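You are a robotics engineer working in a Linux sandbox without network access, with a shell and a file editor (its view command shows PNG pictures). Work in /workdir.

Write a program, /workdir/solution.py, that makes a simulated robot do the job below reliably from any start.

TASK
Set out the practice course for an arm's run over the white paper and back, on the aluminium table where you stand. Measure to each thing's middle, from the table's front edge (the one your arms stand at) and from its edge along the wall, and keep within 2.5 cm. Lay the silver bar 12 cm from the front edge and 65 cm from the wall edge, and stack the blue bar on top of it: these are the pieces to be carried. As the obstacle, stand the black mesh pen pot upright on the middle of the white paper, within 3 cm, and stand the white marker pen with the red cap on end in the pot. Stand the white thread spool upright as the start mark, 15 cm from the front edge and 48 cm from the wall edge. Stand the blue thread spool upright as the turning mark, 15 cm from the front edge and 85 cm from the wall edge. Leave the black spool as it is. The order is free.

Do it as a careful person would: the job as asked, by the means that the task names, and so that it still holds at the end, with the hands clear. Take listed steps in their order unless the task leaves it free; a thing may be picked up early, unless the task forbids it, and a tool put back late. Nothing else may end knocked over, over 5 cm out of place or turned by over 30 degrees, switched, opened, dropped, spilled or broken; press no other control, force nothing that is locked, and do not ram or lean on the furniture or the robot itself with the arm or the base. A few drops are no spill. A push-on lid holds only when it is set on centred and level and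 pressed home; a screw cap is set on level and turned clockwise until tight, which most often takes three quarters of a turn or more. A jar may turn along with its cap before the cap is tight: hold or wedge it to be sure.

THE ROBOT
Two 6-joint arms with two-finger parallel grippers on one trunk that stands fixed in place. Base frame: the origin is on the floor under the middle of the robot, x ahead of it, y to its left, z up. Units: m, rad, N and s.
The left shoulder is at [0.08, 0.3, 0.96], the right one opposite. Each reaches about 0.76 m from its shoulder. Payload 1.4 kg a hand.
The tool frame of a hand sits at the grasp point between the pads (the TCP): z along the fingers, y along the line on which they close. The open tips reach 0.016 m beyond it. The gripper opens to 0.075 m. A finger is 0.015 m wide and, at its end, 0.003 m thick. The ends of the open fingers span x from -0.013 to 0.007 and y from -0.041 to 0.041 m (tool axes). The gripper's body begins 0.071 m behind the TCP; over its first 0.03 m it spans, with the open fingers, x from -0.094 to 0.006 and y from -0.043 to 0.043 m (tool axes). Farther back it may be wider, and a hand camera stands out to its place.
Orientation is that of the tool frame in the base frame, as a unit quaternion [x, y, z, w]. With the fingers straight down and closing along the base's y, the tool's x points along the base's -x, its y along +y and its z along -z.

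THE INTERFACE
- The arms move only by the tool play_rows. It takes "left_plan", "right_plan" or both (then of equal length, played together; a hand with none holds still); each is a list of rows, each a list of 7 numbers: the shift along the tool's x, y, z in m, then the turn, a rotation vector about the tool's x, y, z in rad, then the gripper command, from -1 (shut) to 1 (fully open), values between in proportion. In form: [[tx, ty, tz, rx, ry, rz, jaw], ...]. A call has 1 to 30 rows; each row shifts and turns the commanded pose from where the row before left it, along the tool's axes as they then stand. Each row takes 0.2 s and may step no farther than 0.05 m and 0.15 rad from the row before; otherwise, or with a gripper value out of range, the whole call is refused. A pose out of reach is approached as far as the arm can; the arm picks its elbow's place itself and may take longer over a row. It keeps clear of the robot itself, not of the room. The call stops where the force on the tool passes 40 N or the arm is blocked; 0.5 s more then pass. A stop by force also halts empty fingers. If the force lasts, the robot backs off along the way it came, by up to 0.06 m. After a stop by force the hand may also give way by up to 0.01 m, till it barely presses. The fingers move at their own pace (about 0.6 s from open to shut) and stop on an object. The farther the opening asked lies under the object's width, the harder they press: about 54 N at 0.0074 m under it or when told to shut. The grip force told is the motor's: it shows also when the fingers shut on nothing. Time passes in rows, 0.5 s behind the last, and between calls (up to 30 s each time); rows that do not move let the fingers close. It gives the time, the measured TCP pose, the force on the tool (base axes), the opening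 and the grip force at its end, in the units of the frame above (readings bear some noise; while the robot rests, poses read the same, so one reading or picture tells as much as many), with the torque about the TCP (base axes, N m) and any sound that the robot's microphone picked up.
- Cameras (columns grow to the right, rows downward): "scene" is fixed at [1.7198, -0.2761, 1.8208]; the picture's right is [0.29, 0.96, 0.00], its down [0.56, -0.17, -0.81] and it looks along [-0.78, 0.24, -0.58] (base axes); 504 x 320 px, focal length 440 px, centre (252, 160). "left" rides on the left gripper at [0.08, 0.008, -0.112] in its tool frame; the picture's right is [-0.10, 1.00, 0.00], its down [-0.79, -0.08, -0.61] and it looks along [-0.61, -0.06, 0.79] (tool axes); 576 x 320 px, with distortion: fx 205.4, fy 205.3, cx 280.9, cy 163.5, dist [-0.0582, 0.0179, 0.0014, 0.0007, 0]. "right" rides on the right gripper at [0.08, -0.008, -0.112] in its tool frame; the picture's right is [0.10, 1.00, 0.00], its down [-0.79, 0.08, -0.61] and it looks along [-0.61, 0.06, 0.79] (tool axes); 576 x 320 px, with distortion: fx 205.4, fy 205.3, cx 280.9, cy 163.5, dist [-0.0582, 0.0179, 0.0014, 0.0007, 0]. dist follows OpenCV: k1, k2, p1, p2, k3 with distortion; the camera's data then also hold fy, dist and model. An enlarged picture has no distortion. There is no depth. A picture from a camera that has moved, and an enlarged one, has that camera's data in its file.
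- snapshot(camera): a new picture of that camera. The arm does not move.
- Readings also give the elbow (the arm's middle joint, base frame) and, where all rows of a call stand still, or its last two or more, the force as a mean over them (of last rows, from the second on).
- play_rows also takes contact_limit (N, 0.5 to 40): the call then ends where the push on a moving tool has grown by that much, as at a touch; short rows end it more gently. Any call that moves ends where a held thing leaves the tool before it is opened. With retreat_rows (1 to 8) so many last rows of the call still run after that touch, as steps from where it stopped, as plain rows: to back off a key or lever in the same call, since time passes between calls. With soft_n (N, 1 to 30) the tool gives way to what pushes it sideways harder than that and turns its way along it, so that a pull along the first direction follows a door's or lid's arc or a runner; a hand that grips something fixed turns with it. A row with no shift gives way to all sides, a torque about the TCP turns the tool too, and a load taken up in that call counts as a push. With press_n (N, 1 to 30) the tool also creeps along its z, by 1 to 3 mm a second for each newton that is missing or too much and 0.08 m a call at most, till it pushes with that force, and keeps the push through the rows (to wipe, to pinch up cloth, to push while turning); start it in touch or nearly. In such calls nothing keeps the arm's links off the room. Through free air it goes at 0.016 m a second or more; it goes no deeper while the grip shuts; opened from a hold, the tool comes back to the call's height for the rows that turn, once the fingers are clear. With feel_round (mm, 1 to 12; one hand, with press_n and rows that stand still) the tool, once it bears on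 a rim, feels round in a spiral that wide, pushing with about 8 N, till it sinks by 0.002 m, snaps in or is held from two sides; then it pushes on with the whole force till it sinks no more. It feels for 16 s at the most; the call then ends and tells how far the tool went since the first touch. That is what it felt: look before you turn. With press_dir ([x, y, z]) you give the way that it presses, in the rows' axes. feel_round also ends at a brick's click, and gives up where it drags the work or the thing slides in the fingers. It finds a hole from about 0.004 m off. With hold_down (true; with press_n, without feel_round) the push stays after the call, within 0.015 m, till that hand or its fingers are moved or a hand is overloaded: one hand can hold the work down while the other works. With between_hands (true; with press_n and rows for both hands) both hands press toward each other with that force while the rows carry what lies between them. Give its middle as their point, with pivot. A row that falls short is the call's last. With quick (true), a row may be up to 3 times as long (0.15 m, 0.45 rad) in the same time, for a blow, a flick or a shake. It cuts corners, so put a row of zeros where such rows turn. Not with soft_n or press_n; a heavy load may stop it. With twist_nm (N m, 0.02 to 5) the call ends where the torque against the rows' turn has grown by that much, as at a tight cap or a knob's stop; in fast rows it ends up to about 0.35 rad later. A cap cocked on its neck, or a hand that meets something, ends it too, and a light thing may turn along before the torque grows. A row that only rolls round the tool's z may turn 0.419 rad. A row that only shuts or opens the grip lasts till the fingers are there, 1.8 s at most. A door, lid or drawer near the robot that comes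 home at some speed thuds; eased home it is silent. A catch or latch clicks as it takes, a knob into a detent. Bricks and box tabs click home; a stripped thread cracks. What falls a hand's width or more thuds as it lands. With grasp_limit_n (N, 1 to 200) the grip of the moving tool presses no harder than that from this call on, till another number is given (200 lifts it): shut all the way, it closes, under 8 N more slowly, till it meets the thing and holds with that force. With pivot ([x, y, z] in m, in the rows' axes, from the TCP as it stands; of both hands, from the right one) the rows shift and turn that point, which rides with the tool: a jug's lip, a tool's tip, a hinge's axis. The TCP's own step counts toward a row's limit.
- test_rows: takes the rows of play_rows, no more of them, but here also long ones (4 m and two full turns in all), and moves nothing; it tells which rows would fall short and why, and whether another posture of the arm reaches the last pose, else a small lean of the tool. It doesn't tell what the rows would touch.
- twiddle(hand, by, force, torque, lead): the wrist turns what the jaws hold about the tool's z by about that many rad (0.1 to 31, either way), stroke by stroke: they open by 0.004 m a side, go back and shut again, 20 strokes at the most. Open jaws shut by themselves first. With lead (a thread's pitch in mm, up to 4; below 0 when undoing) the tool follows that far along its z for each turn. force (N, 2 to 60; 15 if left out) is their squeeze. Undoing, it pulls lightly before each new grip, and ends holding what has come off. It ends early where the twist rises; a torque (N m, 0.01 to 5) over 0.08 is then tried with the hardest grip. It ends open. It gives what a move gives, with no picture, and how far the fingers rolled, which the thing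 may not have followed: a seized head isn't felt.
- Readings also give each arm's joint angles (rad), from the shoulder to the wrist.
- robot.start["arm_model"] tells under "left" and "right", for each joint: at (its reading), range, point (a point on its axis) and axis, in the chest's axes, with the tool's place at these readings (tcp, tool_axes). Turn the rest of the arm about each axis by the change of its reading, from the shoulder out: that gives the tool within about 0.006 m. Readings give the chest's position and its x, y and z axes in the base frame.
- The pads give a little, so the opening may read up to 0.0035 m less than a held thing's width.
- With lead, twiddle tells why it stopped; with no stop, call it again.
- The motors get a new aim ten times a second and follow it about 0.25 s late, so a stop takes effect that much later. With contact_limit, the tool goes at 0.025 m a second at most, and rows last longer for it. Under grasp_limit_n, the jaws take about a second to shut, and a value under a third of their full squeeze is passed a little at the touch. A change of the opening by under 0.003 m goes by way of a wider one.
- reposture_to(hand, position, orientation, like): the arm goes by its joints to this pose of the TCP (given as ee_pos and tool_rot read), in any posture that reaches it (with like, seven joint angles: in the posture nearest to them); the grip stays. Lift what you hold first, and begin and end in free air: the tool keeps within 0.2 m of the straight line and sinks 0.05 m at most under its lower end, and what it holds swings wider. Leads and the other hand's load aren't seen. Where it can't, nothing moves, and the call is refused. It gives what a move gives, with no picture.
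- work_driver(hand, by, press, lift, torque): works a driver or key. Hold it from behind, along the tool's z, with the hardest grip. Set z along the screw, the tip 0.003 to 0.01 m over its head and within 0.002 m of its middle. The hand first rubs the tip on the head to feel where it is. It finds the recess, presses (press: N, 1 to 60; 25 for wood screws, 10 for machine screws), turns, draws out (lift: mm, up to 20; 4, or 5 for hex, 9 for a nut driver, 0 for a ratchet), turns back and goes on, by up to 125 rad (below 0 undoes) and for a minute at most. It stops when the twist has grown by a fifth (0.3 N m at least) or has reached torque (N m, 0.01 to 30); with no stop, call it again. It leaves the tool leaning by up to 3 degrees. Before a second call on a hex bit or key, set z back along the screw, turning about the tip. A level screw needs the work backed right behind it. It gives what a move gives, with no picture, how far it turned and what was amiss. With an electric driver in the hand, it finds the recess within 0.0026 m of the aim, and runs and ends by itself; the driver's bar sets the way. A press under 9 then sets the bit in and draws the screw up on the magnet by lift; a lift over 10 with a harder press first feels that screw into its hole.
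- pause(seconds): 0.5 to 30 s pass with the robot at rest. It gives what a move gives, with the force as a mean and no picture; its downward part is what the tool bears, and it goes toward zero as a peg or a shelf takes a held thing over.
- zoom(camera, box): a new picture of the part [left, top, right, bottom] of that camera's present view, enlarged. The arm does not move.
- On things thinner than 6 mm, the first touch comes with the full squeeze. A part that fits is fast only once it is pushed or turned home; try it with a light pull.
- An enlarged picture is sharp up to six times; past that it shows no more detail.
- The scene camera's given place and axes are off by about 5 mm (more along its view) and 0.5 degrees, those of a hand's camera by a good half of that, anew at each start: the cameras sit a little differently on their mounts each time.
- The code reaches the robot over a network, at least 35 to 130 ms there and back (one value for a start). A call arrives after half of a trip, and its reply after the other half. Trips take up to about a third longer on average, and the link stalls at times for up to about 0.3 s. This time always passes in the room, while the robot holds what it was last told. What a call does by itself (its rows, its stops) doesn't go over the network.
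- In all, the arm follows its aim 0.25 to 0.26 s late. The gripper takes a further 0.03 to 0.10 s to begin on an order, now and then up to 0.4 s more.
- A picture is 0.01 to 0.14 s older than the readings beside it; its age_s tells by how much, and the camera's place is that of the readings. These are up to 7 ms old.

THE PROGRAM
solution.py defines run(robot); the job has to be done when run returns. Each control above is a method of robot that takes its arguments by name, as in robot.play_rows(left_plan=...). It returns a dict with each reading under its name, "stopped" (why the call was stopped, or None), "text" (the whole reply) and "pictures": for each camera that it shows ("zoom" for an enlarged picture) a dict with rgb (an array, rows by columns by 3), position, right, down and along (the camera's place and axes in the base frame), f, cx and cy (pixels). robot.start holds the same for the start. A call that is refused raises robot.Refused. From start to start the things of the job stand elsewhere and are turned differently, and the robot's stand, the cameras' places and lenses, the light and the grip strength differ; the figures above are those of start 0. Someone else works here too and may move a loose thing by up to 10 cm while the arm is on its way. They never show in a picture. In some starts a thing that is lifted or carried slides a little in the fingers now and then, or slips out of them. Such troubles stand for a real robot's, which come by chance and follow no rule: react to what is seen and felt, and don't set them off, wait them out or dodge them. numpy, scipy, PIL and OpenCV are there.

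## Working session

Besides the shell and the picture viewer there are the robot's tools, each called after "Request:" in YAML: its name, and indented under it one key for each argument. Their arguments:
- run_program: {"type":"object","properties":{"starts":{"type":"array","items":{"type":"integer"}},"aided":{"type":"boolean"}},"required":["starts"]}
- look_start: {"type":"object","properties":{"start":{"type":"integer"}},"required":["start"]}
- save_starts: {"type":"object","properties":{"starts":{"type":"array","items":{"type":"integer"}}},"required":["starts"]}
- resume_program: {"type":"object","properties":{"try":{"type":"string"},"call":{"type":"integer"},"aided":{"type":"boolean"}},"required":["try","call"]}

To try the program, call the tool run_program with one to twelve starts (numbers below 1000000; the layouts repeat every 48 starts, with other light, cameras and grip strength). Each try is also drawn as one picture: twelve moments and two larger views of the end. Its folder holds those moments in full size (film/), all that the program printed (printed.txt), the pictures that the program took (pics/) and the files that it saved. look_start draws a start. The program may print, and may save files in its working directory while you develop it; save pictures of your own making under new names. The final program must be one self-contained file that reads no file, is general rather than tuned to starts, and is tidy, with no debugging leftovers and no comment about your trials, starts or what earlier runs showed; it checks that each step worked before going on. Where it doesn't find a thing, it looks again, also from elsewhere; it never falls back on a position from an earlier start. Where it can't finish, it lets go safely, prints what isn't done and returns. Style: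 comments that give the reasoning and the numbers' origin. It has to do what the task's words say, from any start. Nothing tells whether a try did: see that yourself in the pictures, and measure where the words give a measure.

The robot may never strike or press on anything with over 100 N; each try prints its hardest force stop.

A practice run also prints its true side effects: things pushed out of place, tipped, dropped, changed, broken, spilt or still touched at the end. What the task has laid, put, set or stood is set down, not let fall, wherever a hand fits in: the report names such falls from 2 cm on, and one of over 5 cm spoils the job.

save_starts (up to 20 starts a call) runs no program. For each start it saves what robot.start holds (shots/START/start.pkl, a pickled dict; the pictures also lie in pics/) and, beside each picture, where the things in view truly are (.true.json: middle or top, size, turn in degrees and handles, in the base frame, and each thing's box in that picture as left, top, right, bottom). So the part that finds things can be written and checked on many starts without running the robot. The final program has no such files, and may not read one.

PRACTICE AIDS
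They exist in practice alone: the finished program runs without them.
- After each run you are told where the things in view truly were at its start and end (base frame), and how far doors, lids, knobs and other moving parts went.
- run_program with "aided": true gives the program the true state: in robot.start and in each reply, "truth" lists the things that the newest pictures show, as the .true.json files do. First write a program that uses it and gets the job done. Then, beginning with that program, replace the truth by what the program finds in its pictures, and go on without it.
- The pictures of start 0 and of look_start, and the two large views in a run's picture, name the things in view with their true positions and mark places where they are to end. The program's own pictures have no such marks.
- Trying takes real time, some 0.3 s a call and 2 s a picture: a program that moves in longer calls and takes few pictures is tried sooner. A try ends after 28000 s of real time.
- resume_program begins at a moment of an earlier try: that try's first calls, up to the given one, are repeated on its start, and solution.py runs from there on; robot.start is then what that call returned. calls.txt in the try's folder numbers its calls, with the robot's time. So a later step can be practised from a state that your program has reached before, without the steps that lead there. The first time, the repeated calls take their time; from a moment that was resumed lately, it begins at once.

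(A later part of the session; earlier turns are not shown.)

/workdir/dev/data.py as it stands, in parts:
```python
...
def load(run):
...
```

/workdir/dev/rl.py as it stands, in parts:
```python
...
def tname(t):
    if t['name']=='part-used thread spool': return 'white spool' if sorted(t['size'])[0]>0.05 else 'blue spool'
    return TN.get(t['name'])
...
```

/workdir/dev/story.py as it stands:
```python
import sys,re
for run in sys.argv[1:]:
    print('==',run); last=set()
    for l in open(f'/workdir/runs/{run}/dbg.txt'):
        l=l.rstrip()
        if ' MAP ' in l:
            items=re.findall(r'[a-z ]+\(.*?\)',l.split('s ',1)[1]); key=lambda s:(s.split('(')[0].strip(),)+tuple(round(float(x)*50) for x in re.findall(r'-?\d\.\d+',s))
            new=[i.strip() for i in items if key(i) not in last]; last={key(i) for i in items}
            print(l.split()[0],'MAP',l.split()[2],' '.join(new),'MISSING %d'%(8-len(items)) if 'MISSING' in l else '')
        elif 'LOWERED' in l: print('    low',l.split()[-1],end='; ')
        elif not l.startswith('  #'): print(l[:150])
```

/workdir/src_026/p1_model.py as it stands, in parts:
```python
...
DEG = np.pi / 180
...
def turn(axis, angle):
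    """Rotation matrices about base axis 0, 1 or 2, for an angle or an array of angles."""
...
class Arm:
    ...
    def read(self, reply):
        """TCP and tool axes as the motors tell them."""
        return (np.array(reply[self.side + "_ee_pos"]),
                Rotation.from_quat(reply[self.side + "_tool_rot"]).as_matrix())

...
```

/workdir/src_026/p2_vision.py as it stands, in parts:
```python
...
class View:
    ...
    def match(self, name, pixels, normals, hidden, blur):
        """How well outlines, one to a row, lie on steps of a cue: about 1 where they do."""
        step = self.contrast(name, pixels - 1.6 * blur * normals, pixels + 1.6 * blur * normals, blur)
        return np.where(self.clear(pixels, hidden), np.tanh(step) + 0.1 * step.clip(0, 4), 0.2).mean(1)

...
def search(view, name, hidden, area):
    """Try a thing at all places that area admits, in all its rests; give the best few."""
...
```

Request:
run_program:
  starts: [196,199,200,204,205,207,208,211,213,215,216,218]
  aided: true

```text
start 196: the program ran to its end; ended at 576 s after 503 calls; force stops 0; side effects: none; picture: runs/026_start196/film.png
truly, at the start (base frame, m): raw aluminium bar middle [0.679, 0.007, 0.863], turned -87.0 degrees; aluminium table top top [0.822, 0.046, 0.85], turned -90.0 degrees; finished anodised bar middle [0.558, 0.302, 0.862], turned 63.0 degrees; pen pot middle [0.724, -0.278, 0.899], turned 180.0 degrees; sheet of paper middle [0.668, 0.002, 0.85]; marker pen middle [0.396, 0.226, 0.859], turned -64.0 degrees; part-used thread spool middle [0.409, -0.186, 0.895], turned -156.0 degrees; part-used thread spool middle [0.476, -0.367, 0.895], turned -55.0 degrees; thread spool middle [0.597, 0.395, 0.895], turned -90.0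 degrees; main switch middle [0.22, 0.48, 0.748], turned to 90.0 degrees (shut 0.0, open 90.0)
truly, at the end (base frame, m): raw aluminium bar middle [0.429, -0.006, 0.862], turned -89.0 degrees; aluminium table top top [0.822, 0.046, 0.85], turned -90.0 degrees; finished anodised bar middle [0.43, -0.007, 0.887], turned 90.0 degrees; pen pot middle [0.662, 0.008, 0.899], turned -154.0 degrees; sheet of paper middle [0.657, 0.018, 0.85]; marker pen middle [0.673, -0.002, 0.919], turned -29.0 degrees; part-used thread spool middle [0.462, 0.162, 0.895], turned -123.0 degrees; part-used thread spool middle [0.457, -0.207, 0.895], turned -32.0 degrees; main switch middle [0.22, 0.48, 0.748], turned to 90.0 degrees (shut 0.0, open 90.0); computer plug middle [0.38, -0.65, 0.838], turned -90.0 degrees
truly, parts that move: main switch turns from 0 (shut) to 90 (open) degrees: 90 at the start, 90 to 90 on the way, 90 at the end; feeder ram slides from 0 (shut) to 124 (open) mm: 0 at the start, 0 to 0 on the way, 0 at the end
The course is set out.

start 199: the program ran to its end; ended at 469 s after 425 calls; force stops 0; side effects: none; picture: runs/026_start199/film.png
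truly, at the start (base frame, m): raw aluminium bar middle [0.676, 0.11, 0.863], turned -87.0 degrees; aluminium table top top [0.822, 0.146, 0.85], turned -90.0 degrees; finished anodised bar middle [0.628, 0.282, 0.862], turned 67.0 degrees; pen pot middle [0.566, -0.111, 0.899], turned 92.0 degrees; sheet of paper middle [0.668, 0.102, 0.85]; marker pen middle [0.496, 0.325, 0.859], turned 147.0 degrees; part-used thread spool middle [0.417, -0.093, 0.895], turned 95.0 degrees; part-used thread spool middle [0.473, -0.322, 0.895], turned 168.0 degrees; computer plug middle [0.38, -0.55, 0.838], turned -90.0 degrees; thread spool middle [0.597, 0.495, 0.895], turned -90.0 degrees; power lead middle [0.586, -0.551, 0.836]; keyboard lead middle [0.624, -0.603, 0.82]
truly, at the end (base frame, m): raw aluminium bar middle [0.429, 0.097, 0.862], turned -91.0 degrees; aluminium table top top [0.822, 0.146, 0.85], turned -90.0 degrees; finished anodised bar middle [0.428, 0.095, 0.887], turned 89.0 degrees; pen pot middle [0.665, 0.102, 0.899], turned 96.0 degrees; sheet of paper middle [0.665, 0.097, 0.85]; marker pen middle [0.677, 0.097, 0.919], turned -20.0 degrees; part-used thread spool middle [0.46, 0.269, 0.895], turned 139.0 degrees; part-used thread spool middle [0.457, -0.101, 0.895], turned -164.0 degrees; computer plug middle [0.38, -0.55, 0.838], turned -90.0 degrees
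truly, parts that move: main switch turns from 0 (shut) to 90 (open) degrees: 90 at the start, 90 to 90 on the way, 90 at the end; feeder ram slides from 0 (shut) to 124 (open) mm: 0 at the start, 0 to 0 on the way, 0 at the end
Looking again: no longer where it was: blue spool
The course is set out.

start 200: the program ran to its end; ended at 620 s after 633 calls; force stops 0; side effects: none; picture: runs/026_start200/film.png
truly, at the start (base frame, m): raw aluminium bar middle [0.666, 0.099, 0.863], turned -87.0 degrees; aluminium table top top [0.822, 0.146, 0.85], turned -90.0 degrees; finished anodised bar middle [0.607, 0.369, 0.862], turned -19.0 degrees; pen pot middle [0.597, -0.18, 0.899], turned 0.0 degrees; sheet of paper middle [0.668, 0.102, 0.85]; marker pen middle [0.435, 0.181, 0.859], turned 158.0 degrees; part-used thread spool middle [0.396, -0.024, 0.895], turned -109.0 degrees; part-used thread spool middle [0.444, -0.296, 0.895], turned 43.0 degrees; thread spool middle [0.597, 0.495, 0.895], turned -90.0 degrees; power lead middle [0.586, -0.551, 0.836]; keyboard lead middle [0.624, -0.603, 0.82]
truly, at the end (base frame, m): raw aluminium bar middle [0.433, 0.094, 0.862], turned -90.0 degrees; aluminium table top top [0.822, 0.146, 0.85], turned -90.0 degrees; finished anodised bar middle [0.436, 0.095, 0.887], turned -96.0 degrees; pen pot middle [0.671, 0.104, 0.899], turned 33.0 degrees; sheet of paper middle [0.661, 0.105, 0.85]; marker pen middle [0.683, 0.1, 0.919], turned -19.0 degrees; part-used thread spool middle [0.455, 0.263, 0.895], turned -72.0 degrees; part-used thread spool middle [0.459, -0.106, 0.895], turned 70.0 degrees; computer plug middle [0.38, -0.55, 0.838], turned -90.0 degrees
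truly, parts that move: main switch turns from 0 (shut) to 90 (open) degrees: 90 at the start, 90 to 90 on the way, 90 at the end; feeder ram slides from 0 (shut) to 124 (open) mm: 0 at the start, 0 to 0 on the way, 0 at the end
Looking again: the blue bar slipped out
Looking again: the fingers closed to 0.000 m on the blue bar
The course is set out.

start 204: the program ran to its end; ended at 467 s after 427 calls; force stops 0; side effects: none; picture: runs/026_start204/film.png
truly, at the start (base frame, m): raw aluminium bar middle [0.665, 0.145, 0.863], turned -88.0 degrees; aluminium table top top [0.822, 0.196, 0.85], turned -90.0 degrees; finished anodised bar middle [0.607, 0.39, 0.862], turned -149.0 degrees; pen pot middle [0.594, -0.071, 0.899], turned 177.0 degrees; sheet of paper middle [0.668, 0.152, 0.85]; marker pen middle [0.357, 0.14, 0.859], turned -150.0 degrees; part-used thread spool middle [0.409, 0.024, 0.895], turned -87.0 degrees; part-used thread spool middle [0.454, -0.241, 0.895], turned 74.0 degrees; computer plug middle [0.38, -0.5, 0.838], turned -90.0 degrees; thread spool middle [0.597, 0.545, 0.895], turned -90.0 degrees; power lead middle [0.586, -0.501, 0.836]; keyboard lead middle [0.624, -0.553, 0.82]
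truly, at the end (base frame, m): raw aluminium bar middle [0.432, 0.142, 0.862], turned -90.0 degrees; aluminium table top top [0.822, 0.196, 0.85], turned -90.0 degrees; finished anodised bar middle [0.431, 0.142, 0.887], turned -89.0 degrees; pen pot middle [0.666, 0.162, 0.899], turned -165.0 degrees; sheet of paper middle [0.667, 0.167, 0.85]; marker pen middle [0.678, 0.158, 0.919], turned -10.0 degrees; part-used thread spool middle [0.458, 0.313, 0.895], turned -45.0 degrees; part-used thread spool middle [0.459, -0.053, 0.895], turned 97.0 degrees; computer plug middle [0.38, -0.5, 0.838], turned -90.0 degrees
truly, parts that move: main switch turns from 0 (shut) to 90 (open) degrees: 90 at the start, 90 to 90 on the way, 90 at the end; feeder ram slides from 0 (shut) to 124 (open) mm: 0 at the start, 0 to 0 on the way, 0 at the end
The course is set out.

start 205: the program ran to its end; ended at 476 s after 409 calls; force stops 0; side effects: none; picture: runs/026_start205/film.png
truly, at the start (base frame, m): raw aluminium bar middle [0.666, 0.106, 0.863], turned -87.0 degrees; aluminium table top top [0.822, 0.146, 0.85], turned -90.0 degrees; finished anodised bar middle [0.563, 0.362, 0.862], turned -95.0 degrees; pen pot middle [0.638, -0.247, 0.899], turned 6.0 degrees; sheet of paper middle [0.668, 0.102, 0.85]; marker pen middle [0.359, 0.17, 0.859], turned 74.0 degrees; part-used thread spool middle [0.436, -0.108, 0.895], turned 38.0 degrees; part-used thread spool middle [0.467, -0.198, 0.895], turned 145.0 degrees; computer plug middle [0.38, -0.55, 0.838], turned -90.0 degrees; thread spool middle [0.597, 0.495, 0.895], turned -90.0 degrees; power lead middle [0.586, -0.551, 0.836]; keyboard lead middle [0.624, -0.603, 0.82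]
truly, at the end (base frame, m): raw aluminium bar middle [0.433, 0.095, 0.862], turned -90.0 degrees; aluminium table top top [0.822, 0.146, 0.85], turned -90.0 degrees; finished anodised bar middle [0.434, 0.094, 0.887], turned -91.0 degrees; pen pot middle [0.675, 0.106, 0.899], turned 12.0 degrees; sheet of paper middle [0.666, 0.102, 0.85]; marker pen middle [0.679, 0.104, 0.922], turned -13.0 degrees; part-used thread spool middle [0.462, 0.266, 0.895], turned 80.0 degrees; part-used thread spool middle [0.459, -0.103, 0.895], turned 158.0 degrees; computer plug middle [0.38, -0.55, 0.838], turned -90.0 degrees
truly, parts that move: main switch turns from 0 (shut) to 90 (open) degrees: 90 at the start, 90 to 90 on the way, 90 at the end; feeder ram slides from 0 (shut) to 124 (open) mm: 0 at the start, 0 to 0 on the way, 0 at the end
The course is set out.

start 207: the program ran to its end; ended at 643 s after 607 calls; force stops 0; side effects: none; picture: runs/026_start207/film.png
truly, at the start (base frame, m): raw aluminium bar middle [0.713, 0.159, 0.863], turned -88.0 degrees; aluminium table top top [0.871, 0.196, 0.85], turned -90.0 degrees; finished anodised bar middle [0.592, 0.354, 0.862], turned 115.0 degrees; pen pot middle [0.7, -0.19, 0.899], turned 98.0 degrees; sheet of paper middle [0.718, 0.152, 0.85]; marker pen middle [0.438, 0.321, 0.859], turned 50.0 degrees; part-used thread spool middle [0.499, 0.0, 0.895], turned 166.0 degrees; part-used thread spool middle [0.523, -0.266, 0.895], turned 90.0 degrees; computer plug middle [0.43, -0.5, 0.838], turned -90.0 degrees; power lead middle [0.636, -0.501, 0.836]; thread spool middle [0.647, 0.545, 0.895], turned -90.0 degrees; keyboard lead middle [0.674, -0.553, 0.82]
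truly, at the end (base frame, m): raw aluminium bar middle [0.487, 0.142, 0.862], turned -90.0 degrees; aluminium table top top [0.871, 0.196, 0.85], turned -90.0 degrees; finished anodised bar middle [0.492, 0.139, 0.887], turned 90.0 degrees; pen pot middle [0.724, 0.161, 0.899], turned -161.0 degrees; sheet of paper middle [0.716, 0.151, 0.85]; marker pen middle [0.738, 0.157, 0.92], turned -10.0 degrees; part-used thread spool middle [0.51, 0.316, 0.895], turned -158.0 degrees; part-used thread spool middle [0.508, -0.054, 0.895], turned 114.0 degrees; computer plug middle [0.43, -0.5, 0.838], turned -90.0 degrees
truly, parts that move: main switch turns from 0 (shut) to 90 (open) degrees: 90 at the start, 90 to 90 on the way, 90 at the end
Looking again: the right arm was stopped: stopped in row 7 (right hand): the held thing left the tool; the commanded pose is now the measured one
Looking again: the fingers closed to 0.000 m on the pot
Looking again: the right arm stays 0.012 m off its aim
The course is set out.

start 208: the program ran to its end; ended at 454 s after 380 calls; force stops 0; side effects: pen pot tipped; pen pot was let fall 4 cm into its place; picture: runs/026_start208/film.png
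truly, at the start (base frame, m): raw aluminium bar middle [0.677, 0.098, 0.863], turned -87.0 degrees; aluminium table top top [0.822, 0.146, 0.85], turned -90.0 degrees; finished anodised bar middle [0.554, 0.348, 0.862], turned -81.0 degrees; pen pot middle [0.722, -0.127, 0.899], turned 179.0 degrees; sheet of paper middle [0.668, 0.102, 0.85]; marker pen middle [0.47, 0.139, 0.859], turned -160.0 degrees; part-used thread spool middle [0.431, -0.091, 0.895], turned 133.0 degrees; part-used thread spool middle [0.46, -0.337, 0.895], turned -115.0 degrees; computer plug middle [0.38, -0.55, 0.838], turned -90.0 degrees; thread spool middle [0.597, 0.495, 0.895], turned -90.0 degrees; power lead middle [0.586, -0.551, 0.836]; keyboard lead middle [0.624, -0.603, 0.82]
truly, at the end (base frame, m): raw aluminium bar middle [0.429, 0.093, 0.862], turned -89.0 degrees; aluminium table top top [0.822, 0.146, 0.85], turned -90.0 degrees; finished anodised bar middle [0.431, 0.097, 0.887], turned -90.0 degrees; pen pot middle [0.736, 0.1, 0.89], turned -95.0 degrees; sheet of paper middle [0.667, 0.101, 0.85]; marker pen middle [0.425, 0.47, 0.859], turned 44.0 degrees; part-used thread spool middle [0.462, 0.263, 0.895], turned 174.0 degrees; part-used thread spool middle [0.457, -0.11, 0.895], turned -84.0 degrees; computer plug middle [0.38, -0.55, 0.838], turned -90.0 degrees; thread spool middle [0.597, 0.495, 0.895], turned -90.0 degrees
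truly, parts that move: main switch turns from 0 (shut) to 90 (open) degrees: 90 at the start, 90 to 90 on the way, 90 at the end; escape key slides from 0 (shut) to 3 (open) mm: -0 at the start, -0 to -0 on the way, -0 at the end
Looking again: the left arm was stopped: stopped in row 4 (left hand): the held thing left the tool; the commanded pose is now the measured one
Not in place: pot, marker

start 211: the program ran to its end; ended at 508 s after 387 calls; force stops 0; side effects: pen pot tipped; picture: runs/026_start211/film.png
truly, at the start (base frame, m): raw aluminium bar middle [0.67, 0.144, 0.863], turned -87.0 degrees; aluminium table top top [0.822, 0.196, 0.85], turned -90.0 degrees; finished anodised bar middle [0.601, 0.367, 0.862], turned -55.0 degrees; pen pot middle [0.648, -0.059, 0.899], turned 9.0 degrees; sheet of paper middle [0.668, 0.152, 0.85]; marker pen middle [0.44, 0.238, 0.859], turned -159.0 degrees; part-used thread spool middle [0.438, -0.062, 0.895], turned 139.0 degrees; part-used thread spool middle [0.504, -0.24, 0.895], turned -169.0 degrees; computer plug middle [0.38, -0.5, 0.838], turned -90.0 degrees; thread spool middle [0.597, 0.545, 0.895], turned -90.0 degrees; power lead middle [0.586, -0.501, 0.836]; keyboard lead middle [0.624, -0.553, 0.82]
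truly, at the end (base frame, m): raw aluminium bar middle [0.423, 0.136, 0.862], turned -92.0 degrees; aluminium table top top [0.822, 0.196, 0.85], turned -90.0 degrees; finished anodised bar middle [0.424, 0.137, 0.887], turned -91.0 degrees; pen pot middle [0.659, 0.143, 0.89], turned 14.0 degrees; sheet of paper middle [0.676, 0.16, 0.85]; marker pen middle [0.428, 0.482, 0.86], turned 89.0 degrees; part-used thread spool middle [0.461, 0.306, 0.895], turned -176.0 degrees; part-used thread spool middle [0.447, -0.065, 0.895], turned -146.0 degrees; computer plug middle [0.38, -0.5, 0.838], turned -90.0 degrees
truly, parts that move: main switch turns from 0 (shut) to 90 (open) degrees: 90 at the start, 90 to 90 on the way, 90 at the end; feeder ram slides from 0 (shut) to 124 (open) mm: 0 at the start, 0 to 0 on the way, 0 at the end
Looking again: the fingers closed to 0.000 m on the marker
Looking again: the left arm was stopped: stopped in row 15 (left hand): the held thing left the tool; the commanded pose is now the measured one
Not in place: pot, marker

start 213: the program ran to its end; ended at 460 s after 426 calls; force stops 0; side effects: none; picture: runs/026_start213/film.png
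truly, at the start (base frame, m): raw aluminium bar middle [0.676, 0.06, 0.863], turned -87.0 degrees; aluminium table top top [0.822, 0.096, 0.85], turned -90.0 degrees; finished anodised bar middle [0.618, 0.3, 0.862], turned -158.0 degrees; pen pot middle [0.693, -0.241, 0.899], turned 81.0 degrees; sheet of paper middle [0.668, 0.052, 0.85]; marker pen middle [0.432, 0.245, 0.859], turned 164.0 degrees; part-used thread spool middle [0.396, -0.072, 0.895], turned -42.0 degrees; part-used thread spool middle [0.463, -0.376, 0.895], turned 75.0 degrees; thread spool middle [0.597, 0.445, 0.895], turned -90.0 degrees; computer plug middle [0.38, -0.6, 0.838], turned -90.0 degrees; main switch middle [0.22, 0.53, 0.748], turned to 90.0 degrees (shut 0.0, open 90.0); power lead middle [0.586, -0.601, 0.836]
truly, at the end (base frame, m): raw aluminium bar middle [0.431, 0.046, 0.862], turned -89.0 degrees; aluminium table top top [0.822, 0.096, 0.85], turned -90.0 degrees; finished anodised bar middle [0.431, 0.046, 0.887], turned -90.0 degrees; pen pot middle [0.674, 0.049, 0.899], turned 111.0 degrees; sheet of paper middle [0.667, 0.047, 0.85]; marker pen middle [0.682, 0.041, 0.918], turned -23.0 degrees; part-used thread spool middle [0.457, 0.214, 0.895], turned -6.0 degrees; part-used thread spool middle [0.459, -0.154, 0.895], turned 106.0 degrees; main switch middle [0.22, 0.53, 0.748], turned to 90.0 degrees (shut 0.0, open 90.0); computer plug middle [0.38, -0.6, 0.838], turned -90.0 degrees
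truly, parts that move: main switch turns from 0 (shut) to 90 (open) degrees: 90 at the start, 90 to 90 on the way, 90 at the end; feeder ram slides from 0 (shut) to 124 (open) mm: 0 at the start, 0 to 0 on the way, 0 at the end
The course is set out.

start 215: the program ran to its end; ended at 535 s after 540 calls; force stops 0; side effects: none; picture: runs/026_start215/film.png
truly, at the start (base frame, m): raw aluminium bar middle [0.66, 0.008, 0.863], turned -88.0 degrees; aluminium table top top [0.822, 0.046, 0.85], turned -90.0 degrees; finished anodised bar middle [0.624, 0.255, 0.862], turned 143.0 degrees; pen pot middle [0.67, -0.28, 0.899], turned 92.0 degrees; sheet of paper middle [0.668, 0.002, 0.85]; marker pen middle [0.365, 0.106, 0.859], turned 44.0 degrees; part-used thread spool middle [0.429, -0.146, 0.895], turned -134.0 degrees; part-used thread spool middle [0.505, -0.279, 0.895], turned -22.0 degrees; thread spool middle [0.597, 0.395, 0.895], turned -90.0 degrees; power lead middle [0.586, -0.651, 0.836]
truly, at the end (base frame, m): raw aluminium bar middle [0.433, -0.009, 0.862], turned -90.0 degrees; aluminium table top top [0.822, 0.046, 0.85], turned -90.0 degrees; finished anodised bar middle [0.437, -0.01, 0.887], turned 90.0 degrees; pen pot middle [0.666, -0.001, 0.899], turned 83.0 degrees; sheet of paper middle [0.651, -0.008, 0.85]; marker pen middle [0.679, -0.01, 0.92], turned -29.0 degrees; part-used thread spool middle [0.463, 0.163, 0.895], turned -102.0 degrees; part-used thread spool middle [0.458, -0.205, 0.895], turned -11.0 degrees; computer plug middle [0.38, -0.65, 0.838], turned -90.0 degrees
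truly, parts that move: main switch turns from 0 (shut) to 90 (open) degrees: 90 at the start, 90 to 90 on the way, 90 at the end; feeder ram slides from 0 (shut) to 124 (open) mm: 0 at the start, 0 to 0 on the way, 0 at the end
The course is set out.

start 216: the program ran to its end; ended at 465 s after 495 calls; force stops 0; side effects: none; picture: runs/026_start216/film.png
truly, at the start (base frame, m): raw aluminium bar middle [0.722, 0.098, 0.863], turned -88.0 degrees; aluminium table top top [0.871, 0.146, 0.85], turned -90.0 degrees; finished anodised bar middle [0.631, 0.381, 0.862], turned 103.0 degrees; pen pot middle [0.613, -0.202, 0.899], turned 169.0 degrees; sheet of paper middle [0.718, 0.102, 0.85]; marker pen middle [0.505, 0.084, 0.859], turned -96.0 degrees; part-used thread spool middle [0.445, -0.099, 0.895], turned 85.0 degrees; part-used thread spool middle [0.491, -0.297, 0.895], turned -49.0 degrees; computer plug middle [0.43, -0.55, 0.838], turned -90.0 degrees; thread spool middle [0.647, 0.495, 0.895], turned -90.0 degrees; power lead middle [0.636, -0.551, 0.836]; keyboard lead middle [0.674, -0.603, 0.82]
truly, at the end (base frame, m): raw aluminium bar middle [0.48, 0.098, 0.862], turned -89.0 degrees; aluminium table top top [0.871, 0.146, 0.85], turned -90.0 degrees; finished anodised bar middle [0.48, 0.097, 0.887], turned 90.0 degrees; pen pot middle [0.707, 0.093, 0.899], turned -179.0 degrees; sheet of paper middle [0.706, 0.094, 0.85]; marker pen middle [0.711, 0.09, 0.915], turned -30.0 degrees; part-used thread spool middle [0.509, 0.269, 0.895], turned 128.0 degrees; part-used thread spool middle [0.51, -0.1, 0.895], turned -26.0 degrees; computer plug middle [0.43, -0.55, 0.838], turned -90.0 degrees
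truly, parts that move: main switch turns from 0 (shut) to 90 (open) degrees: 90 at the start, 90 to 90 on the way, 90 at the end; feeder ram slides from 0 (shut) to 124 (open) mm: 0 at the start, 0 to 0 on the way, 0 at the end
Looking again: the left arm was stopped: stopped in row 1 (left hand): the held thing left the tool; the commanded pose is now the measured one
The course is set out.

start 218: the program ran to its end; ended at 481 s after 444 calls; force stops 0; side effects: none; picture: runs/026_start218/film.png
truly, at the start (base frame, m): raw aluminium bar middle [0.732, 0.141, 0.863], turned -87.0 degrees; aluminium table top top [0.871, 0.196, 0.85], turned -90.0 degrees; finished anodised bar middle [0.65, 0.396, 0.862], turned 135.0 degrees; pen pot middle [0.723, -0.114, 0.899], turned 90.0 degrees; sheet of paper middle [0.718, 0.152, 0.85]; marker pen middle [0.543, 0.179, 0.859], turned 90.0 degrees; part-used thread spool middle [0.484, -0.07, 0.895], turned -134.0 degrees; part-used thread spool middle [0.538, -0.2, 0.895], turned 117.0 degrees; computer plug middle [0.43, -0.5, 0.838], turned -90.0 degrees; power lead middle [0.636, -0.501, 0.836]; thread spool middle [0.647, 0.545, 0.895], turned -90.0 degrees; keyboard lead middle [0.674, -0.553, 0.82]
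truly, at the end (base frame, m): raw aluminium bar middle [0.485, 0.14, 0.862], turned -90.0 degrees; aluminium table top top [0.871, 0.196, 0.85], turned -90.0 degrees; finished anodised bar middle [0.487, 0.139, 0.887], turned 90.0 degrees; pen pot middle [0.721, 0.154, 0.899], turned 145.0 degrees; sheet of paper middle [0.715, 0.154, 0.85]; marker pen middle [0.734, 0.151, 0.919], turned -12.0 degrees; part-used thread spool middle [0.512, 0.311, 0.895], turned -92.0 degrees; part-used thread spool middle [0.509, -0.059, 0.895], turned 133.0 degrees; computer plug middle [0.43, -0.5, 0.838], turned -90.0 degrees
truly, parts that move: main switch turns from 0 (shut) to 90 (open) degrees: 90 at the start, 90 to 90 on the way, 90 at the end; feeder ram slides from 0 (shut) to 124 (open) mm: 0 at the start, 0 to 0 on the way, 0 at the end
The course is set out.
```

```bash
cd /workdir && for r in 208 211 207; do python3 dev/story.py 026_start$r; done; python3 dev/t32.py 026
```

```text
== 026_start208
#32 MAP 17s paper(0.360,0.638) black s(0.289,0.244) blue sp(0.151,1.077) blue ba(0.247,0.391,9) marker(0.163,0.601,-161) white s(0.123,0.831) pot(0.414,0.867) silver (0.369,0.642,-178) 
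#32 MOVE 1s left marker(0.163,0.601,-161) -> marker(0.120,0.270,45) tilt 0/0 way 2 h3
    low -2.3; #82 MAP 0s marker(0.115,0.268,44) 
#82 MOVE 0s left silver (0.369,0.642,-177) -> silver (0.120,0.650,0) tilt 53/53 way 1 h3
Looking again: the left arm was stopped: stopped in row 4 (left hand): the held thing left the tool; the commanded pose is now the measured one
#117 MAP 0s silver (0.379,0.641,-174) 
#117 MOVE 0s left silver (0.379,0.641,-174) -> silver (0.120,0.650,0) tilt 53/53 way 1 h3
    low -0.2; #164 MAP 0s silver (0.121,0.646,-179) 
#164 MOVE 0s left blue ba(0.246,0.391,8) -> blue ba(0.121,0.646,-179,top) tilt 20/20 way 3 h7
    low -0.5; #214 MAP 0s blue ba(0.121,0.641,-1,top) 
#214 MOVE 1s left white s(0.122,0.831) -> white s(0.150,0.480) tilt 30/30 way 2 h3
    low -3.9; #262 MAP 0s white s(0.152,0.477) 
#262 MOVE 0s right pot(0.414,0.868) -> pot(0.361,0.637) tilt 68/72 way 1 h3
    low 8.9; #335 MAP 18s pot(0.427,0.640,-5,lean90) 
#335 MOVE 2s right blue sp(0.151,1.078) -> blue sp(0.150,0.850) tilt 20/20 way 1 h3
    low 2.3; #380 MAP 0s blue sp(0.148,0.850) 
Not in place: pot, marker
== 026_start211
#32 MAP 17s paper(0.364,0.626) black s(0.284,0.235) blue sp(0.210,1.024) blue ba(0.292,0.412,36) marker(0.135,0.546,-159) white s(0.139,0.847) pot(0.350,0.839) silver (0.366,0.635,-178) 
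#32 MOVE 0s left marker(0.135,0.546,-159) -> marker(0.120,0.360,22) tilt 15/15 way 1 h3
Looking again: the fingers closed to 0.000 m on the marker
#89 MAP 10s marker(0.126,0.479,-170) 
#89 MOVE 1s left marker(0.126,0.479,-170) -> marker(0.120,0.300,90) tilt 5/5 way 1 h3
    low -0.7; #136 MAP 0s blue sp(0.211,1.023) marker(0.113,0.302,90) pot(0.349,0.838) 
#136 MOVE 0s left silver (0.366,0.634,-178) -> silver (0.120,0.650,-1) tilt 45/45 way 1 h3
    low -3.5; #183 MAP 0s silver (0.120,0.648,179) 
#183 MOVE 0s left blue ba(0.292,0.413,35) -> blue ba(0.120,0.648,179,top) tilt 45/45 way 3 h7
    low -2.4; #231 MAP 0s blue ba(0.118,0.648,2,top) 
#231 MOVE 0s left white s(0.135,0.848) -> white s(0.150,0.480) tilt 30/30 way 2 h3
    low -4.3; #277 MAP 0s white s(0.148,0.478) pot(0.350,0.838) 
#277 MOVE 1s left pot(0.350,0.838) -> pot(0.364,0.626) tilt 65/69 way 1 h3
Looking again: the left arm was stopped: stopped in row 15 (left hand): the held thing left the tool; the commanded pose is now the measured one
#338 MAP 18s paper(0.372,0.618) blue sp(0.210,1.024) white s(0.153,0.477) pot(0.357,0.636,104,lean90) 
#338 MOVE 2s right blue sp(0.210,1.024) -> blue sp(0.150,0.850) tilt 15/15 way 1 h3
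    low -2.1; #387 MAP 0s blue sp(0.147,0.850) white s(0.149,0.478) 
Not in place: pot, marker
== 026_start207
#35 MAP 17s paper(0.360,0.644) black s(0.289,0.251) blue sp(0.165,1.063) blue ba(0.234,0.440,25) marker(0.079,0.474,50) white s(0.141,0.797) pot(0.341,0.987) silver (0.355,0.638,-178) 
#35 MOVE 1s left marker(0.079,0.474,50) -> marker(0.090,0.360,45) tilt 35/35 way 1 h3
    low -1.9; #91 MAP 0s black s(0.288,0.250) marker(0.096,0.361,45) 
#91 MOVE 0s left silver (0.355,0.638,-178) -> silver (0.120,0.650,0) tilt 50/50 way 1 h3
    low 0.2; #146 MAP 0s silver (0.129,0.654,-180) 
#146 MOVE 0s left blue ba(0.233,0.443,25) -> blue ba(0.129,0.654,-180,top) tilt 25/25 way 3 h7
    low -3.1; #206 MAP 0s blue ba(0.134,0.658,-0,top) 
#206 MOVE 1s left white s(0.141,0.796) -> white s(0.150,0.480) tilt 25/25 way 3 h8
    low -3.0; #261 MAP 0s white s(0.151,0.480) 
#261 MOVE 0s right pot(0.341,0.987) -> pot(0.359,0.645) tilt 75/87 way 1 h3
Looking again: the right arm was stopped: stopped in row 7 (right hand): the held thing left the tool; the commanded pose is now the measured one
#299 MAP 0s  
#299 MOVE 0s right pot(0.345,0.973) -> pot(0.359,0.645) tilt 75/87 way 1 h3
Looking again: the fingers closed to 0.000 m on the pot
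#364 MAP 2s black s(0.289,0.251) pot(0.364,0.987) 
#364 MOVE 0s right pot(0.364,0.987) -> pot(0.359,0.645) tilt 75/87 way 1 h3
    low 6.9; Looking again: the right arm stays 0.012 m off its aim
#423 MAP 0s black s(0.288,0.250) pot(0.390,0.978) 
#423 MOVE 0s right pot(0.390,0.978) -> pot(0.359,0.645) tilt 75/87 way 1 h3
    low 3.7; #478 MAP 0s pot(0.364,0.635) 
#478 MOVE 0s right blue sp(0.165,1.063) -> blue sp(0.150,0.850) tilt 25/25 way 1 h3
    low 0.4; #531 MAP 0s blue sp(0.149,0.850) 
#531 MOVE 1s left marker(0.096,0.360,45) -> marker(0.364,0.635,lean0) tilt 10/90 way 2 h25
    low 2.9; #607 MAP 1s marker(0.381,0.638,-10,lean23) 
The course is set out.
026_start196 TOTAL [-11.  16.] pot r55/59 lift(0,0) low1.7 t7 press(0,0) rel(-5,16) pot(-26,56) off(-16,40) | pot l50/54 lift(-4,-2) low1.8 t5 press(0,0) rel(-2,1) pot(0,0) off(5,-10)
026_start199 TOTAL [-3. -5.] sil l50/50 lift(0,-7) | pot l50/54 lift(0,0) low-3.2 t5 press(1,0) rel(-6,2) pot(-3,2) off(0,6)
026_start200 TOTAL [-7.  3.] pot r65/69 lift(0,0) low2.5 t3 press(-5,1) rel(-3,1) pot(1,2) off(10,0)
026_start204 TOTAL [-1. 15.] sil l40/40 lift(-1,12) | pot l50/54 lift(0,0) low-2.6 t6 press(0,0) rel(-3,3) pot(-1,2) off(0,-5)
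026_start205 TOTAL [-2.  0.] pot r65/69 lift(0,0) low3.8 t6 press(-3,0) rel(0,0) pot(4,1) off(9,4)
026_start207 TOTAL [-2. -1.] pot r75/87 lift(0,0) low6.9 t7 press(0,0) rel(0,0) pot(9,2) off(33,-332) | pot r75/87 lift(0,0) low3.7 t17 press(0,0) rel(-1,0) pot(9,10) off(8,10)
026_start208 TOTAL [-1. -1.] pot r68/72 lift(0,0) low8.9 t6 press(-1,-1) rel(-1,-2) pot(65,-8) off(69,-1)
026_start211 TOTAL [8. 8.] 
026_start213 TOTAL [-1. -5.] pot r60/64 lift(0,0) low4.0 t4 press(-1,-1) rel(-2,-2) pot(0,-1) off(5,2)
026_start215 TOTAL [-17. -10.] pot r50/54 lift(0,0) low5.4 t9 press(-2,1) rel(-15,-10) pot(5,1) off(24,10) | pot l55/59 lift(-1,0) low0.8 t4 press(-1,0) rel(-1,0) pot(2,0) off(16,7)
026_start216 TOTAL [-12.  -8.] pot r65/77 lift(0,0) low0.1 t12 press(-2,0) rel(-10,-8) pot(-5,-6) off(1,-1)
026_start218 TOTAL [-3.  2.] pot r65/69 lift(0,0) low-0.6 t4 press(0,0) rel(0,0) pot(-1,0) off(-239,-169) | pot l55/59 lift(0,0) low-1.1 t5 press(1,0) rel(-3,2) pot(-1,1) off(5,0)
```

```bash
cd /workdir && for r in 208 211; do echo == $r; awk '/MOVE.* pot/{p=1} p' runs/026_start$r/dbg.txt | awk '/fingers 0.000/{p=1;n=0} p&&n++<14' | head -16 | cut -c1-200; done
```

```text
== 208
  #275 r fingers 0.000 -> w4.9 grip 59.1 z0.9507 F[-2.5  0.2  1.3]
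  #276 PEEK gripped off(ahead,side,up) [0.8 2.8 0.3] {'yaw': -179.0, 'tilt': 2, 'foot_top_z': [0.85, 0.951]}
  #277 r go [ 0.713 -0.092  0.978] y15 t70 err(ahead,side,up)[ -0.5   1.2 -25.3] [-0.  -2.2] F[13.4  3.6 -1.3] w4.7 g59  
  #278 r go [ 0.713 -0.092  0.978] y15 t70 err(ahead,side,up)[-3.4 -0.9 -9.4] [-0.  -1.8] F[-1.3  0.1 -4. ] w4.7 g59  
  #279 r go [ 0.713 -0.092  0.978] y15 t70 err(ahead,side,up)[-0.8  0.  -2. ] [-0.1 -0.4] F[ 0.9  0.6 -3.7] w4.7 g59  
  #280 r go [0.633 0.125 0.981] y49 t74 err(ahead,side,up)[-0.9 -5.1 20.4] [-0.5  1.7] F[-14.8 -10.5  -3.7] w1.8 g60  
  #281 r go [0.633 0.125 0.981] y49 t74 err(ahead,side,up)[ 0.4 -1.1  2.8] [-0.3  0.2] F[-14.4 -10.   -2.7] w1.8 g60  
  #282 r go [0.633 0.125 0.981] y49 t74 err(ahead,side,up)[ 0.4 -0.5  2.4] [-0.2  0.2] F[-0.7 -1.1  0.5] w1.8 g59  
  #289 PEEK above off(ahead,side,up) [ 5.1 -0.9 -8.3] {'yaw': -147.0, 'tilt': 7, 'foot_top_z': [0.869, 0.978]}
  #290 r go [0.633 0.125 0.973] y49 t73 err(ahead,side,up)[ 1.2  0.9 -3.7] [ 0.3 -0.3] F[3.8 2.  0. ] w1.8 g59  
  #291 r go [0.634 0.125 0.959] y49 t72 err(ahead,side,up)[0.4 0.8 2.6] [0.3 0.3] F[-2.2 -1.1 -0.3] w1.8 g59  
  #292 r go [0.634 0.126 0.952] y49 t71 err(ahead,side,up)[ 1.8 -0.6  9.6] [0.1 1.3] F[-2.3 -1.5  0.3] w1.8 g59  
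  #293 r go [0.635 0.126 0.969] y49 t73 err(ahead,side,up)[-0.2  0.3 -7. ] [-0.  -0.7] F[-3.3 -1.6 -0.4] w1.8 g58  
  #293 LOWERED 8.9
  #348 r fingers 0.000 -> w43.2 grip 58.5 z0.9080 F[-2.9  0.2  2. ]
  #349 PEEK gripped off(ahead,side,up) [-1.1 -1.3 -1. ] {'yaw': -115.0, 'tilt': 0, 'foot_top_z': [0.85, 0.941]}
== 211
  #290 l fingers 0.000 -> w5.7 grip 60.3 z0.9491 F[-3.8  2.6 -0.2]
  #291 PEEK gripped off(ahead,side,up) [-1.   1.6  1.9] {'yaw': 9.0, 'tilt': 2, 'foot_top_z': [0.849, 0.951]}
  #292 l go [ 0.668 -0.024  0.978] y-31 t67 err(ahead,side,up)[ -1.3   1.5 -24.4] [ 0.2 -2.4] F[13.3 -6.7 -0.8] w5.7 g60  
  #293 l go [ 0.668 -0.024  0.978] y-31 t67 err(ahead,side,up)[-2.6 -1.2 -7.6] [ 0.  -1.5] F[ 1.3 -0.3 -3.5] w5.7 g60  
  #294 l go [ 0.668 -0.024  0.978] y-31 t67 err(ahead,side,up)[-1.2 -0.8 -0.9] [ 0.  -0.6] F[ 2.1 -1.2 -2.7] w5.7 g60  
  #295 l go [0.669 0.195 0.981] y-13 t72 err(ahead,side,up)[ 6.4 -9.5 11.7] [-0.7  2.6] F[0.1 0.4 0.7] w0.0 g46 stopped in row 15 (left hand): the held thing left the tool; the comma 
  #296 PEEK lowered off(ahead,side,up) [ -9.6  -4.2 -52. ] {'yaw': 14.0, 'tilt': 90, 'foot_top_z': [0.84, 0.94]}
  #297 l fingers 0.014 -> w14.0 grip 0.0 z0.9924 F[ 0.1  0.1 -0.2]
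  #298 l fingers 0.034 -> w34.1 grip 0.1 z0.9925 F[-0.5 -0.8  0.2]
  #299 l go [0.671 0.185 1.02 ] y-14 t77 err(ahead,side,up)[  0.3   0.5 -11.3] [-0.1 -1. ] F[ 2.4 -0.2 -1.7] w34.1 g0  
  #300 l go [0.671 0.185 1.02 ] y-14 t77 err(ahead,side,up)[-0.7  0.4  0.8] [-0.1  0.1] F[ 2.   0.8 -1.4] w34.1 g0  
  #301 l go [0.629 0.195 1.052] y-14 t74 err(ahead,side,up)[ 3.3 -1.   8.4] [0.  1.4] F[ 6.2 -0.7  0.2] w34.1 g0  
  #302 l go [0.629 0.195 1.052] y-14 t74 err(ahead,side,up)[-1.8 -1.5 -1.9] [ 0.1 -0.5] F[ 4.9 -0.7  0.8] w34.1 g0  
Looking again: the left arm was stopped: stopped in row 15 (left hand): the held thing left the tool; the commanded pose is now the measured one
  #354 r fingers 0.000 -> w43.7 grip 60.2 z0.9052 F[3.7 1.2 0.2]
  #355 PEEK gripped off(ahead,side,up) [-1.7 -0.4  1.8] {'yaw': -169.0, 'tilt': 0, 'foot_top_z': [0.85, 0.941]}
```

```bash
cd /workdir && cat > dev/t43.py <<'EOF'
"""real pot set-downs: displacement after release in the tool's frame"""
exec(open('/workdir/dev/rl.py').read())
import re
R=re.compile(r'\s*#(\d+) (\w) go \[\s*(\S+)\s+(\S+)\s+(\S+?)\s*\] y(\S+) t(\S+) err\(ahead,side,up\)\[\s*(\S+)\s+(\S+)\s+(\S+?)\s*\]')
for run in sorted(sum([glob.glob('runs/%s_*'%a) for a in sys.argv[1:]],[])):
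    try: L=pickle.load(open(run+'/log.pkl','rb'))
    except Exception: continue
    P={};Q={}
    for x in L:
        if x[1] in('zoom','snapshot'):
            for t in x[3].get('truth',[]):
                n=tname(t)
                if n=='paper': P[x[0]]=np.array(t['centre'])*1000
                if n=='pot': Q[x[0]]=np.r_[np.array(t['centre'])*1000,t.get('tilt',0)]
    if not P: continue
    at=lambda D,n:D[min([k for k in D if k>=n],default=max(D))]
    lines=open(run+'/dbg.txt').read().split('\n'); name=''
    for i,l in enumerate(lines):
        if ' MOVE ' in l: name=l.split(' ',4)[4].split('(')[0].strip()
        if name=='pot' and 'LOWERED' in l and 'PEEK lowered' in lines[i+1]:
            n=int(re.match(r'\s*#(\d+)',lines[i+1])[1]); m=R.match(lines[i-1]); w=re.search(r' w(\S+)',lines[i-1])[1]
            yaw=float(m[6])*DEG; A=turn(2,yaw); hand=np.array([float(m[k]) for k in(3,4,5)])*1000+A@[float(m[k]) for k in(8,9,10)]
            q0,p0=at(Q,n),at(P,n); q1,p1=at(Q,n+1),at(P,n+1)
            if np.linalg.norm((q0[:3]-p0)[:2])>80: continue
            f=lambda v:'(%3d,%3d)'%tuple((v[:3]@A)[:2].round())
            errs=[R.match(x) for x in lines[i+2:i+9]]; errs=' '.join('%s/%s/%s'%tuple('%d'%float(e[k]) for k in(8,9,10)) for e in errs if e)
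            foot=np.array([60,300*(1 if m[2]=='l' else -1)]); asd=np.degrees(yaw-np.arctan2(hand[1]-foot[1],hand[0]-foot[0]))
            print(run[5:8],run[-3:].lstrip('rt'),m[2],f"y{m[6]:>3} a{asd:3.0f} t{m[7]} w{w} pot@{f(q0[:3]-hand)}z{q0[2]+49-hand[2]:3.0f} tilt{q0[3]:2.0f} move{f(q1-q0)}t{q1[3]:.0f} paper{f(p1-p0)}",'KICK' if np.linalg.norm((q1-q0)[:2])>11 else '    ',errs)
EOF
python3 dev/t43.py 023 025 026
```

```text
023 103 l y-18 a -4 t52 w7.4 pot@( -2,-38)z 10 tilt 4 move( -5,  2)t0 paper( -7,  2)      0/0/0 4/0/-3 -3/0/8 -1/0/1 -2/-1/0
023 104 r y 49 a 12 t73 w4.8 pot@(  8,-42)z -5 tilt 5 move(  2,  1)t0 paper( -1,  2)      0/0/-9 0/0/4 1/0/-4 -1/-1/20 -2/-1/-6
023 108 l y-14 a -4 t52 w7.6 pot@( -3,-38)z 11 tilt 1 move(  1,  0)t0 paper(  0,  0)      1/0/0 3/-1/-2 -5/0/10 0/0/1 0/0/-1
023 109 r y 19 a-12 t75 w2.0 pot@(  8, 36)z -8 tilt 1 move( -1, -1)t0 paper(  0,  0)      0/0/-3 2/-1/-6 -3/2/11 -1/1/3 1/0/1
023 109 l y-18 a -4 t47 w6.0 pot@( -2,-39)z 13 tilt 4 move( -4, -3)t0 paper( -9, -3)      0/-1/1 4/0/-5 -3/0/10 -1/0/-1 1/0/1
023 111 r y 50 a 12 t84 w3.5 pot@( 17,-28)z-10 tilt15 move( 12,  5)t0 paper(  0,  0) KICK 0/0/7 0/0/-1 1/0/-12 0/0/-7 -3/-1/16
023 111 l y-13 a -3 t57 w7.6 pot@( -4,-36)z  7 tilt 2 move( 18,-10)t0 paper(-22, 27) KICK 0/0/1 1/-1/-1 -3/0/9 0/0/5 -1/0/1
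023 111 l y  5 a 12 t57 w7.2 pot@( -4,-37)z  5 tilt 2 move( 16,  6)t0 paper(-14, -4) KICK 0/0/-6 0/0/-6 0/0/-1 2/0/4 -4/0/7
023 111 l y-11 a  4 t52 w7.0 pot@( -2, 33)z 12 tilt 3 move( -2, -1)t0 paper( -1, -1)      -2/0/-10 -1/0/-4 4/0/5 -4/-2/8 0/0/1
023 112 r y 19 a-12 t73 w3.9 pot@(  5, 37)z -4 tilt 5 move(  3,  1)t0 paper(  0,  0)      0/0/-8 0/0/4 1/-1/-8 0/0/0 -5/4/15
023 113 r y 47 a 13 t79 w4.5 pot@( 12,-34)z -3 tilt12 move( 14,-10)t0 paper( -1, -1) KICK 0/0/-9 0/0/0 1/2/-2 -2/-3/20 0/-1/-4
023 113 l y-16 a -3 t62 w6.7 pot@( -1,-39)z  1 tilt 3 move(  0,  1)t0 paper( -1,  0)      0/0/5 0/0/4 0/0/4 1/-1/-21 0/-1/-4
023 113 l y-18 a -4 t62 w6.1 pot@(  3,-38)z  3 tilt 4 move(  2,  0)t0 paper( -1,  0)      1/0/-3 1/0/-9 0/0/-1 -3/0/12 0/0/3
023 113 l y-32 a-11 t56 w7.4 pot@( -5, 32)z  9 tilt 1 move(  1, -1)t0 paper(  1, -1)      0/0/-6 0/1/2 1/-2/-5 -2/3/12 0/0/0
023 115 l y-13 a -3 t67 w1.9 pot@(  7,-41)z-12 tilt 2 move( -1,  0)t0 paper(  2,  0)      -1/0/-12 0/0/0 3/-1/9 -1/0/1 -2/0/2
023 115 l y-19 a  3 t46 w5.2 pot@(  2, 33)z 10 tilt 6 move(  3, -1)t0 paper(  1, -1)      0/0/-2 2/1/-6 -3/-2/10 0/0/1 -1/1/0
023 116 r y 14 a-12 t78 w2.5 pot@( 17, 37)z -4 tilt14 move( 12,  1)t0 paper(  0, -2) KICK 0/0/-20 0/0/1 0/-1/5 0/1/-3 -3/-2/-2
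023 117 r y 31 a  3 t66 w5.8 pot@(  1, 34)z  0 tilt 2 move( -2,  5)t0 paper( -5,-14)      0/0/-3 1/0/-8 0/0/0 0/1/15 -1/-1/-5
023 96 r y 47 a 12 t82 w6.8 pot@( 10,-36)z  4 tilt17 move( -4, -2)t0 paper(-10,  7)      0/0/-10 0/0/1 1/2/0 -1/-3/7 -1/0/7
023 98 l y-17 a -4 t72 w5.7 pot@(  2,-39)z -0 tilt 3 move(  0,  0)t0 paper(  0,  1)      0/0/-17 0/0/0 1/0/7 -3/0/11 0/1/-1
025 192 r y 47 a 13 t80 w6.2 pot@(  8,-35)z -0 tilt13 move(  4,  1)t0 paper( -3,  2)      0/-1/-24 0/0/2 1/1/5 -3/-3/16 0/0/0
025 193 r y 45 a 12 t60 w5.5 pot@(  5,-37)z  1 tilt 4 move(  3,  1)t0 paper( -1,  2)      0/0/-21 1/0/9 0/0/-1 0/1/-1 1/-3/6
025 195 l y-18 a -4 t70 w7.1 pot@(  2,-38)z  3 tilt 7 move(  5,  2)t0 paper(  1,  1)      0/0/-11 0/0/-2 2/0/7 -3/0/7 -1/0/1
025 197 r y 27 a -3 t56 w5.6 pot@(  3,-37)z  3 tilt 6 move(-12,  1)t0 paper( -7,  2) KICK -1/-1/-14 1/0/1 0/-2/1 2/2/4 -5/-4/2
025 198 r y 19 a-12 t73 w5.8 pot@(  6, 36)z -1 tilt 5 move(  1, -3)t0 paper( -1, -4)      1/0/-19 0/-1/2 1/-1/8 -1/0/3 0/2/-1
025 201 r y 49 a 12 t70 w3.1 pot@( 11,-39)z -8 tilt 8 move( 16,  1)t0 paper(  3,  0) KICK 0/0/-21 0/0/5 0/0/6 0/0/5 4/2/-7
025 201 l y-18 a  3 t55 w6.4 pot@(  2, 34)z  9 tilt 5 move( -3, -1)t0 paper( -5, -1)      0/0/-16 1/1/4 2/1/3 -3/-2/7 -1/-1/1
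025 202 r y 17 a  3 t71 w5.3 pot@(  5, 39)z -1 tilt 4 move(  0,  2)t0 paper(  1,  1)      3/0/-1 3/1/10 -2/0/1 5/-2/1
025 202 r y 24 a  4 t66 w5.3 pot@(  6, 40)z -0 tilt 6 move(  1, -2)t0 paper(  0, -1)      -1/0/-16 0/0/0 2/0/7 -3/0/0 0/0/8
025 203 l y-18 a -4 t73 w6.4 pot@(  0,-37)z -1 tilt 4 move( -1,  2)t0 paper( -2,  3)      0/0/-6 0/0/0 1/-1/1 -3/1/8 -1/1/0
025 210 l y-18 a  4 t61 w5.8 pot@(  1, 38)z  3 tilt 5 move(  1, -2)t0 paper( -2, -2)      -1/0/-12 0/0/-1 1/0/7 -4/-3/9 0/1/1
025 214 r y 34 a  3 t71 w2.1 pot@(  6, 34)z -9 tilt 5 move(  6,  1)t0 paper(  0,  1)      0/0/-20 0/0/3 1/0/4 1/0/2 -4/-4/4
025 217 r y 42 a 12 t55 w5.7 pot@(  1,-38)z  4 tilt 5 move(  0,  1)t0 paper( -2,  2)      0/0/-17 0/0/0 2/0/4 1/-2/2 -4/-4/0
025 221 r y 15 a-12 t65 w5.2 pot@(  7, 37)z -2 tilt 5 move( 70,-23)t0 paper( -6,  2) KICK 2/1/-16 0/0/5 0/0/4 1/0/-1 0/1/2
025 221 l y-37 a-12 t75 w6.1 pot@(  8, 35)z  3 tilt11 move(  3, -3)t0 paper( -3, -2)      0/0/-13 0/0/0 2/0/7 -3/1/4 -1/0/-1
026 196 r y 27 a  4 t60 w5.2 pot@(  9, 37)z  1 tilt 7 move(  2, 62)t0 paper(  3, 17) KICK 0/1/-20 0/0/2 2/1/5 1/-1/3 -7/-4/3
026 196 l y-40 a-11 t54 w6.3 pot@(  4, 34)z  7 tilt 5 move(  0,  0)t0 paper( -2, -1)      0/0/-11 0/0/-1 2/-1/6 0/3/2 -3/3/4
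026 199 l y-18 a -3 t54 w6.7 pot@( -1,-37)z  9 tilt 5 move( -3,  1)t0 paper( -6,  0)      2/0/-17 1/0/-4 1/-1/6 -3/0/10 0/1/1
026 200 r y 49 a 12 t71 w2.2 pot@(  6,-41)z -5 tilt 3 move(  2,  1)t0 paper( -1,  3)      0/0/-17 0/1/3 1/1/5 2/-2/2 -2/-4/0
026 204 l y-13 a -4 t55 w6.6 pot@(  2,-39)z  9 tilt 6 move( -1,  2)t0 paper( -4,  2)      0/0/-13 0/0/4 2/-1/1 -3/0/9 -1/1/3
026 205 r y 18 a-13 t71 w4.0 pot@(  6, 40)z -5 tilt 6 move(  4,  0)t0 paper(  0,  0)      0/0/-12 1/0/2 1/-1/0 1/1/3 -4/-3/0
026 207 r y 49 a 12 t88 w4.6 pot@( 16,-35)z -3 tilt17 move( 13,  0)t0 paper( -1,  1) KICK 0/-1/-8 0/0/0 1/2/1 -2/-2/9 -1/0/8
026 208 r y 49 a 12 t73 w1.8 pot@( 10,-39)z-10 tilt 6 move( 37,-54)t90 paper( -2, -1) KICK 0/0/-17 0/0/4 1/2/5 4/-1/1
026 213 r y 30 a  3 t65 w2.5 pot@(  7, 36)z -6 tilt 4 move(  0, -1)t0 paper( -3, -1)      0/0/-21 0/0/3 1/1/5 1/0/1 -4/-3/-1
026 215 r y 11 a-12 t56 w5.1 pot@(  2, 38)z  3 tilt 9 move(  5,  0)t0 paper(-17, -7)      -1/0/-18 0/0/0 1/0/6 0/2/3 -6/-4/0
026 215 l y-26 a -3 t60 w6.0 pot@(  1,-39)z  2 tilt 4 move(  2,  1)t0 paper( -1,  0)      0/0/-20 0/0/3 1/0/3 -3/0/10 1/2/1
026 216 r y 47 a 13 t78 w4.3 pot@( 10,-37)z -2 tilt12 move( -8,  0)t0 paper(-13,  2)      0/0/-21 0/0/4 0/0/4 -2/-3/20 0/0/-6
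026 218 l y  3 a 13 t60 w4.8 pot@(  6,-38)z -0 tilt 5 move( -1,  1)t0 paper( -3,  2)      0/0/-16 0/0/0 0/1/8 -3/1/7 -1/0/2
```

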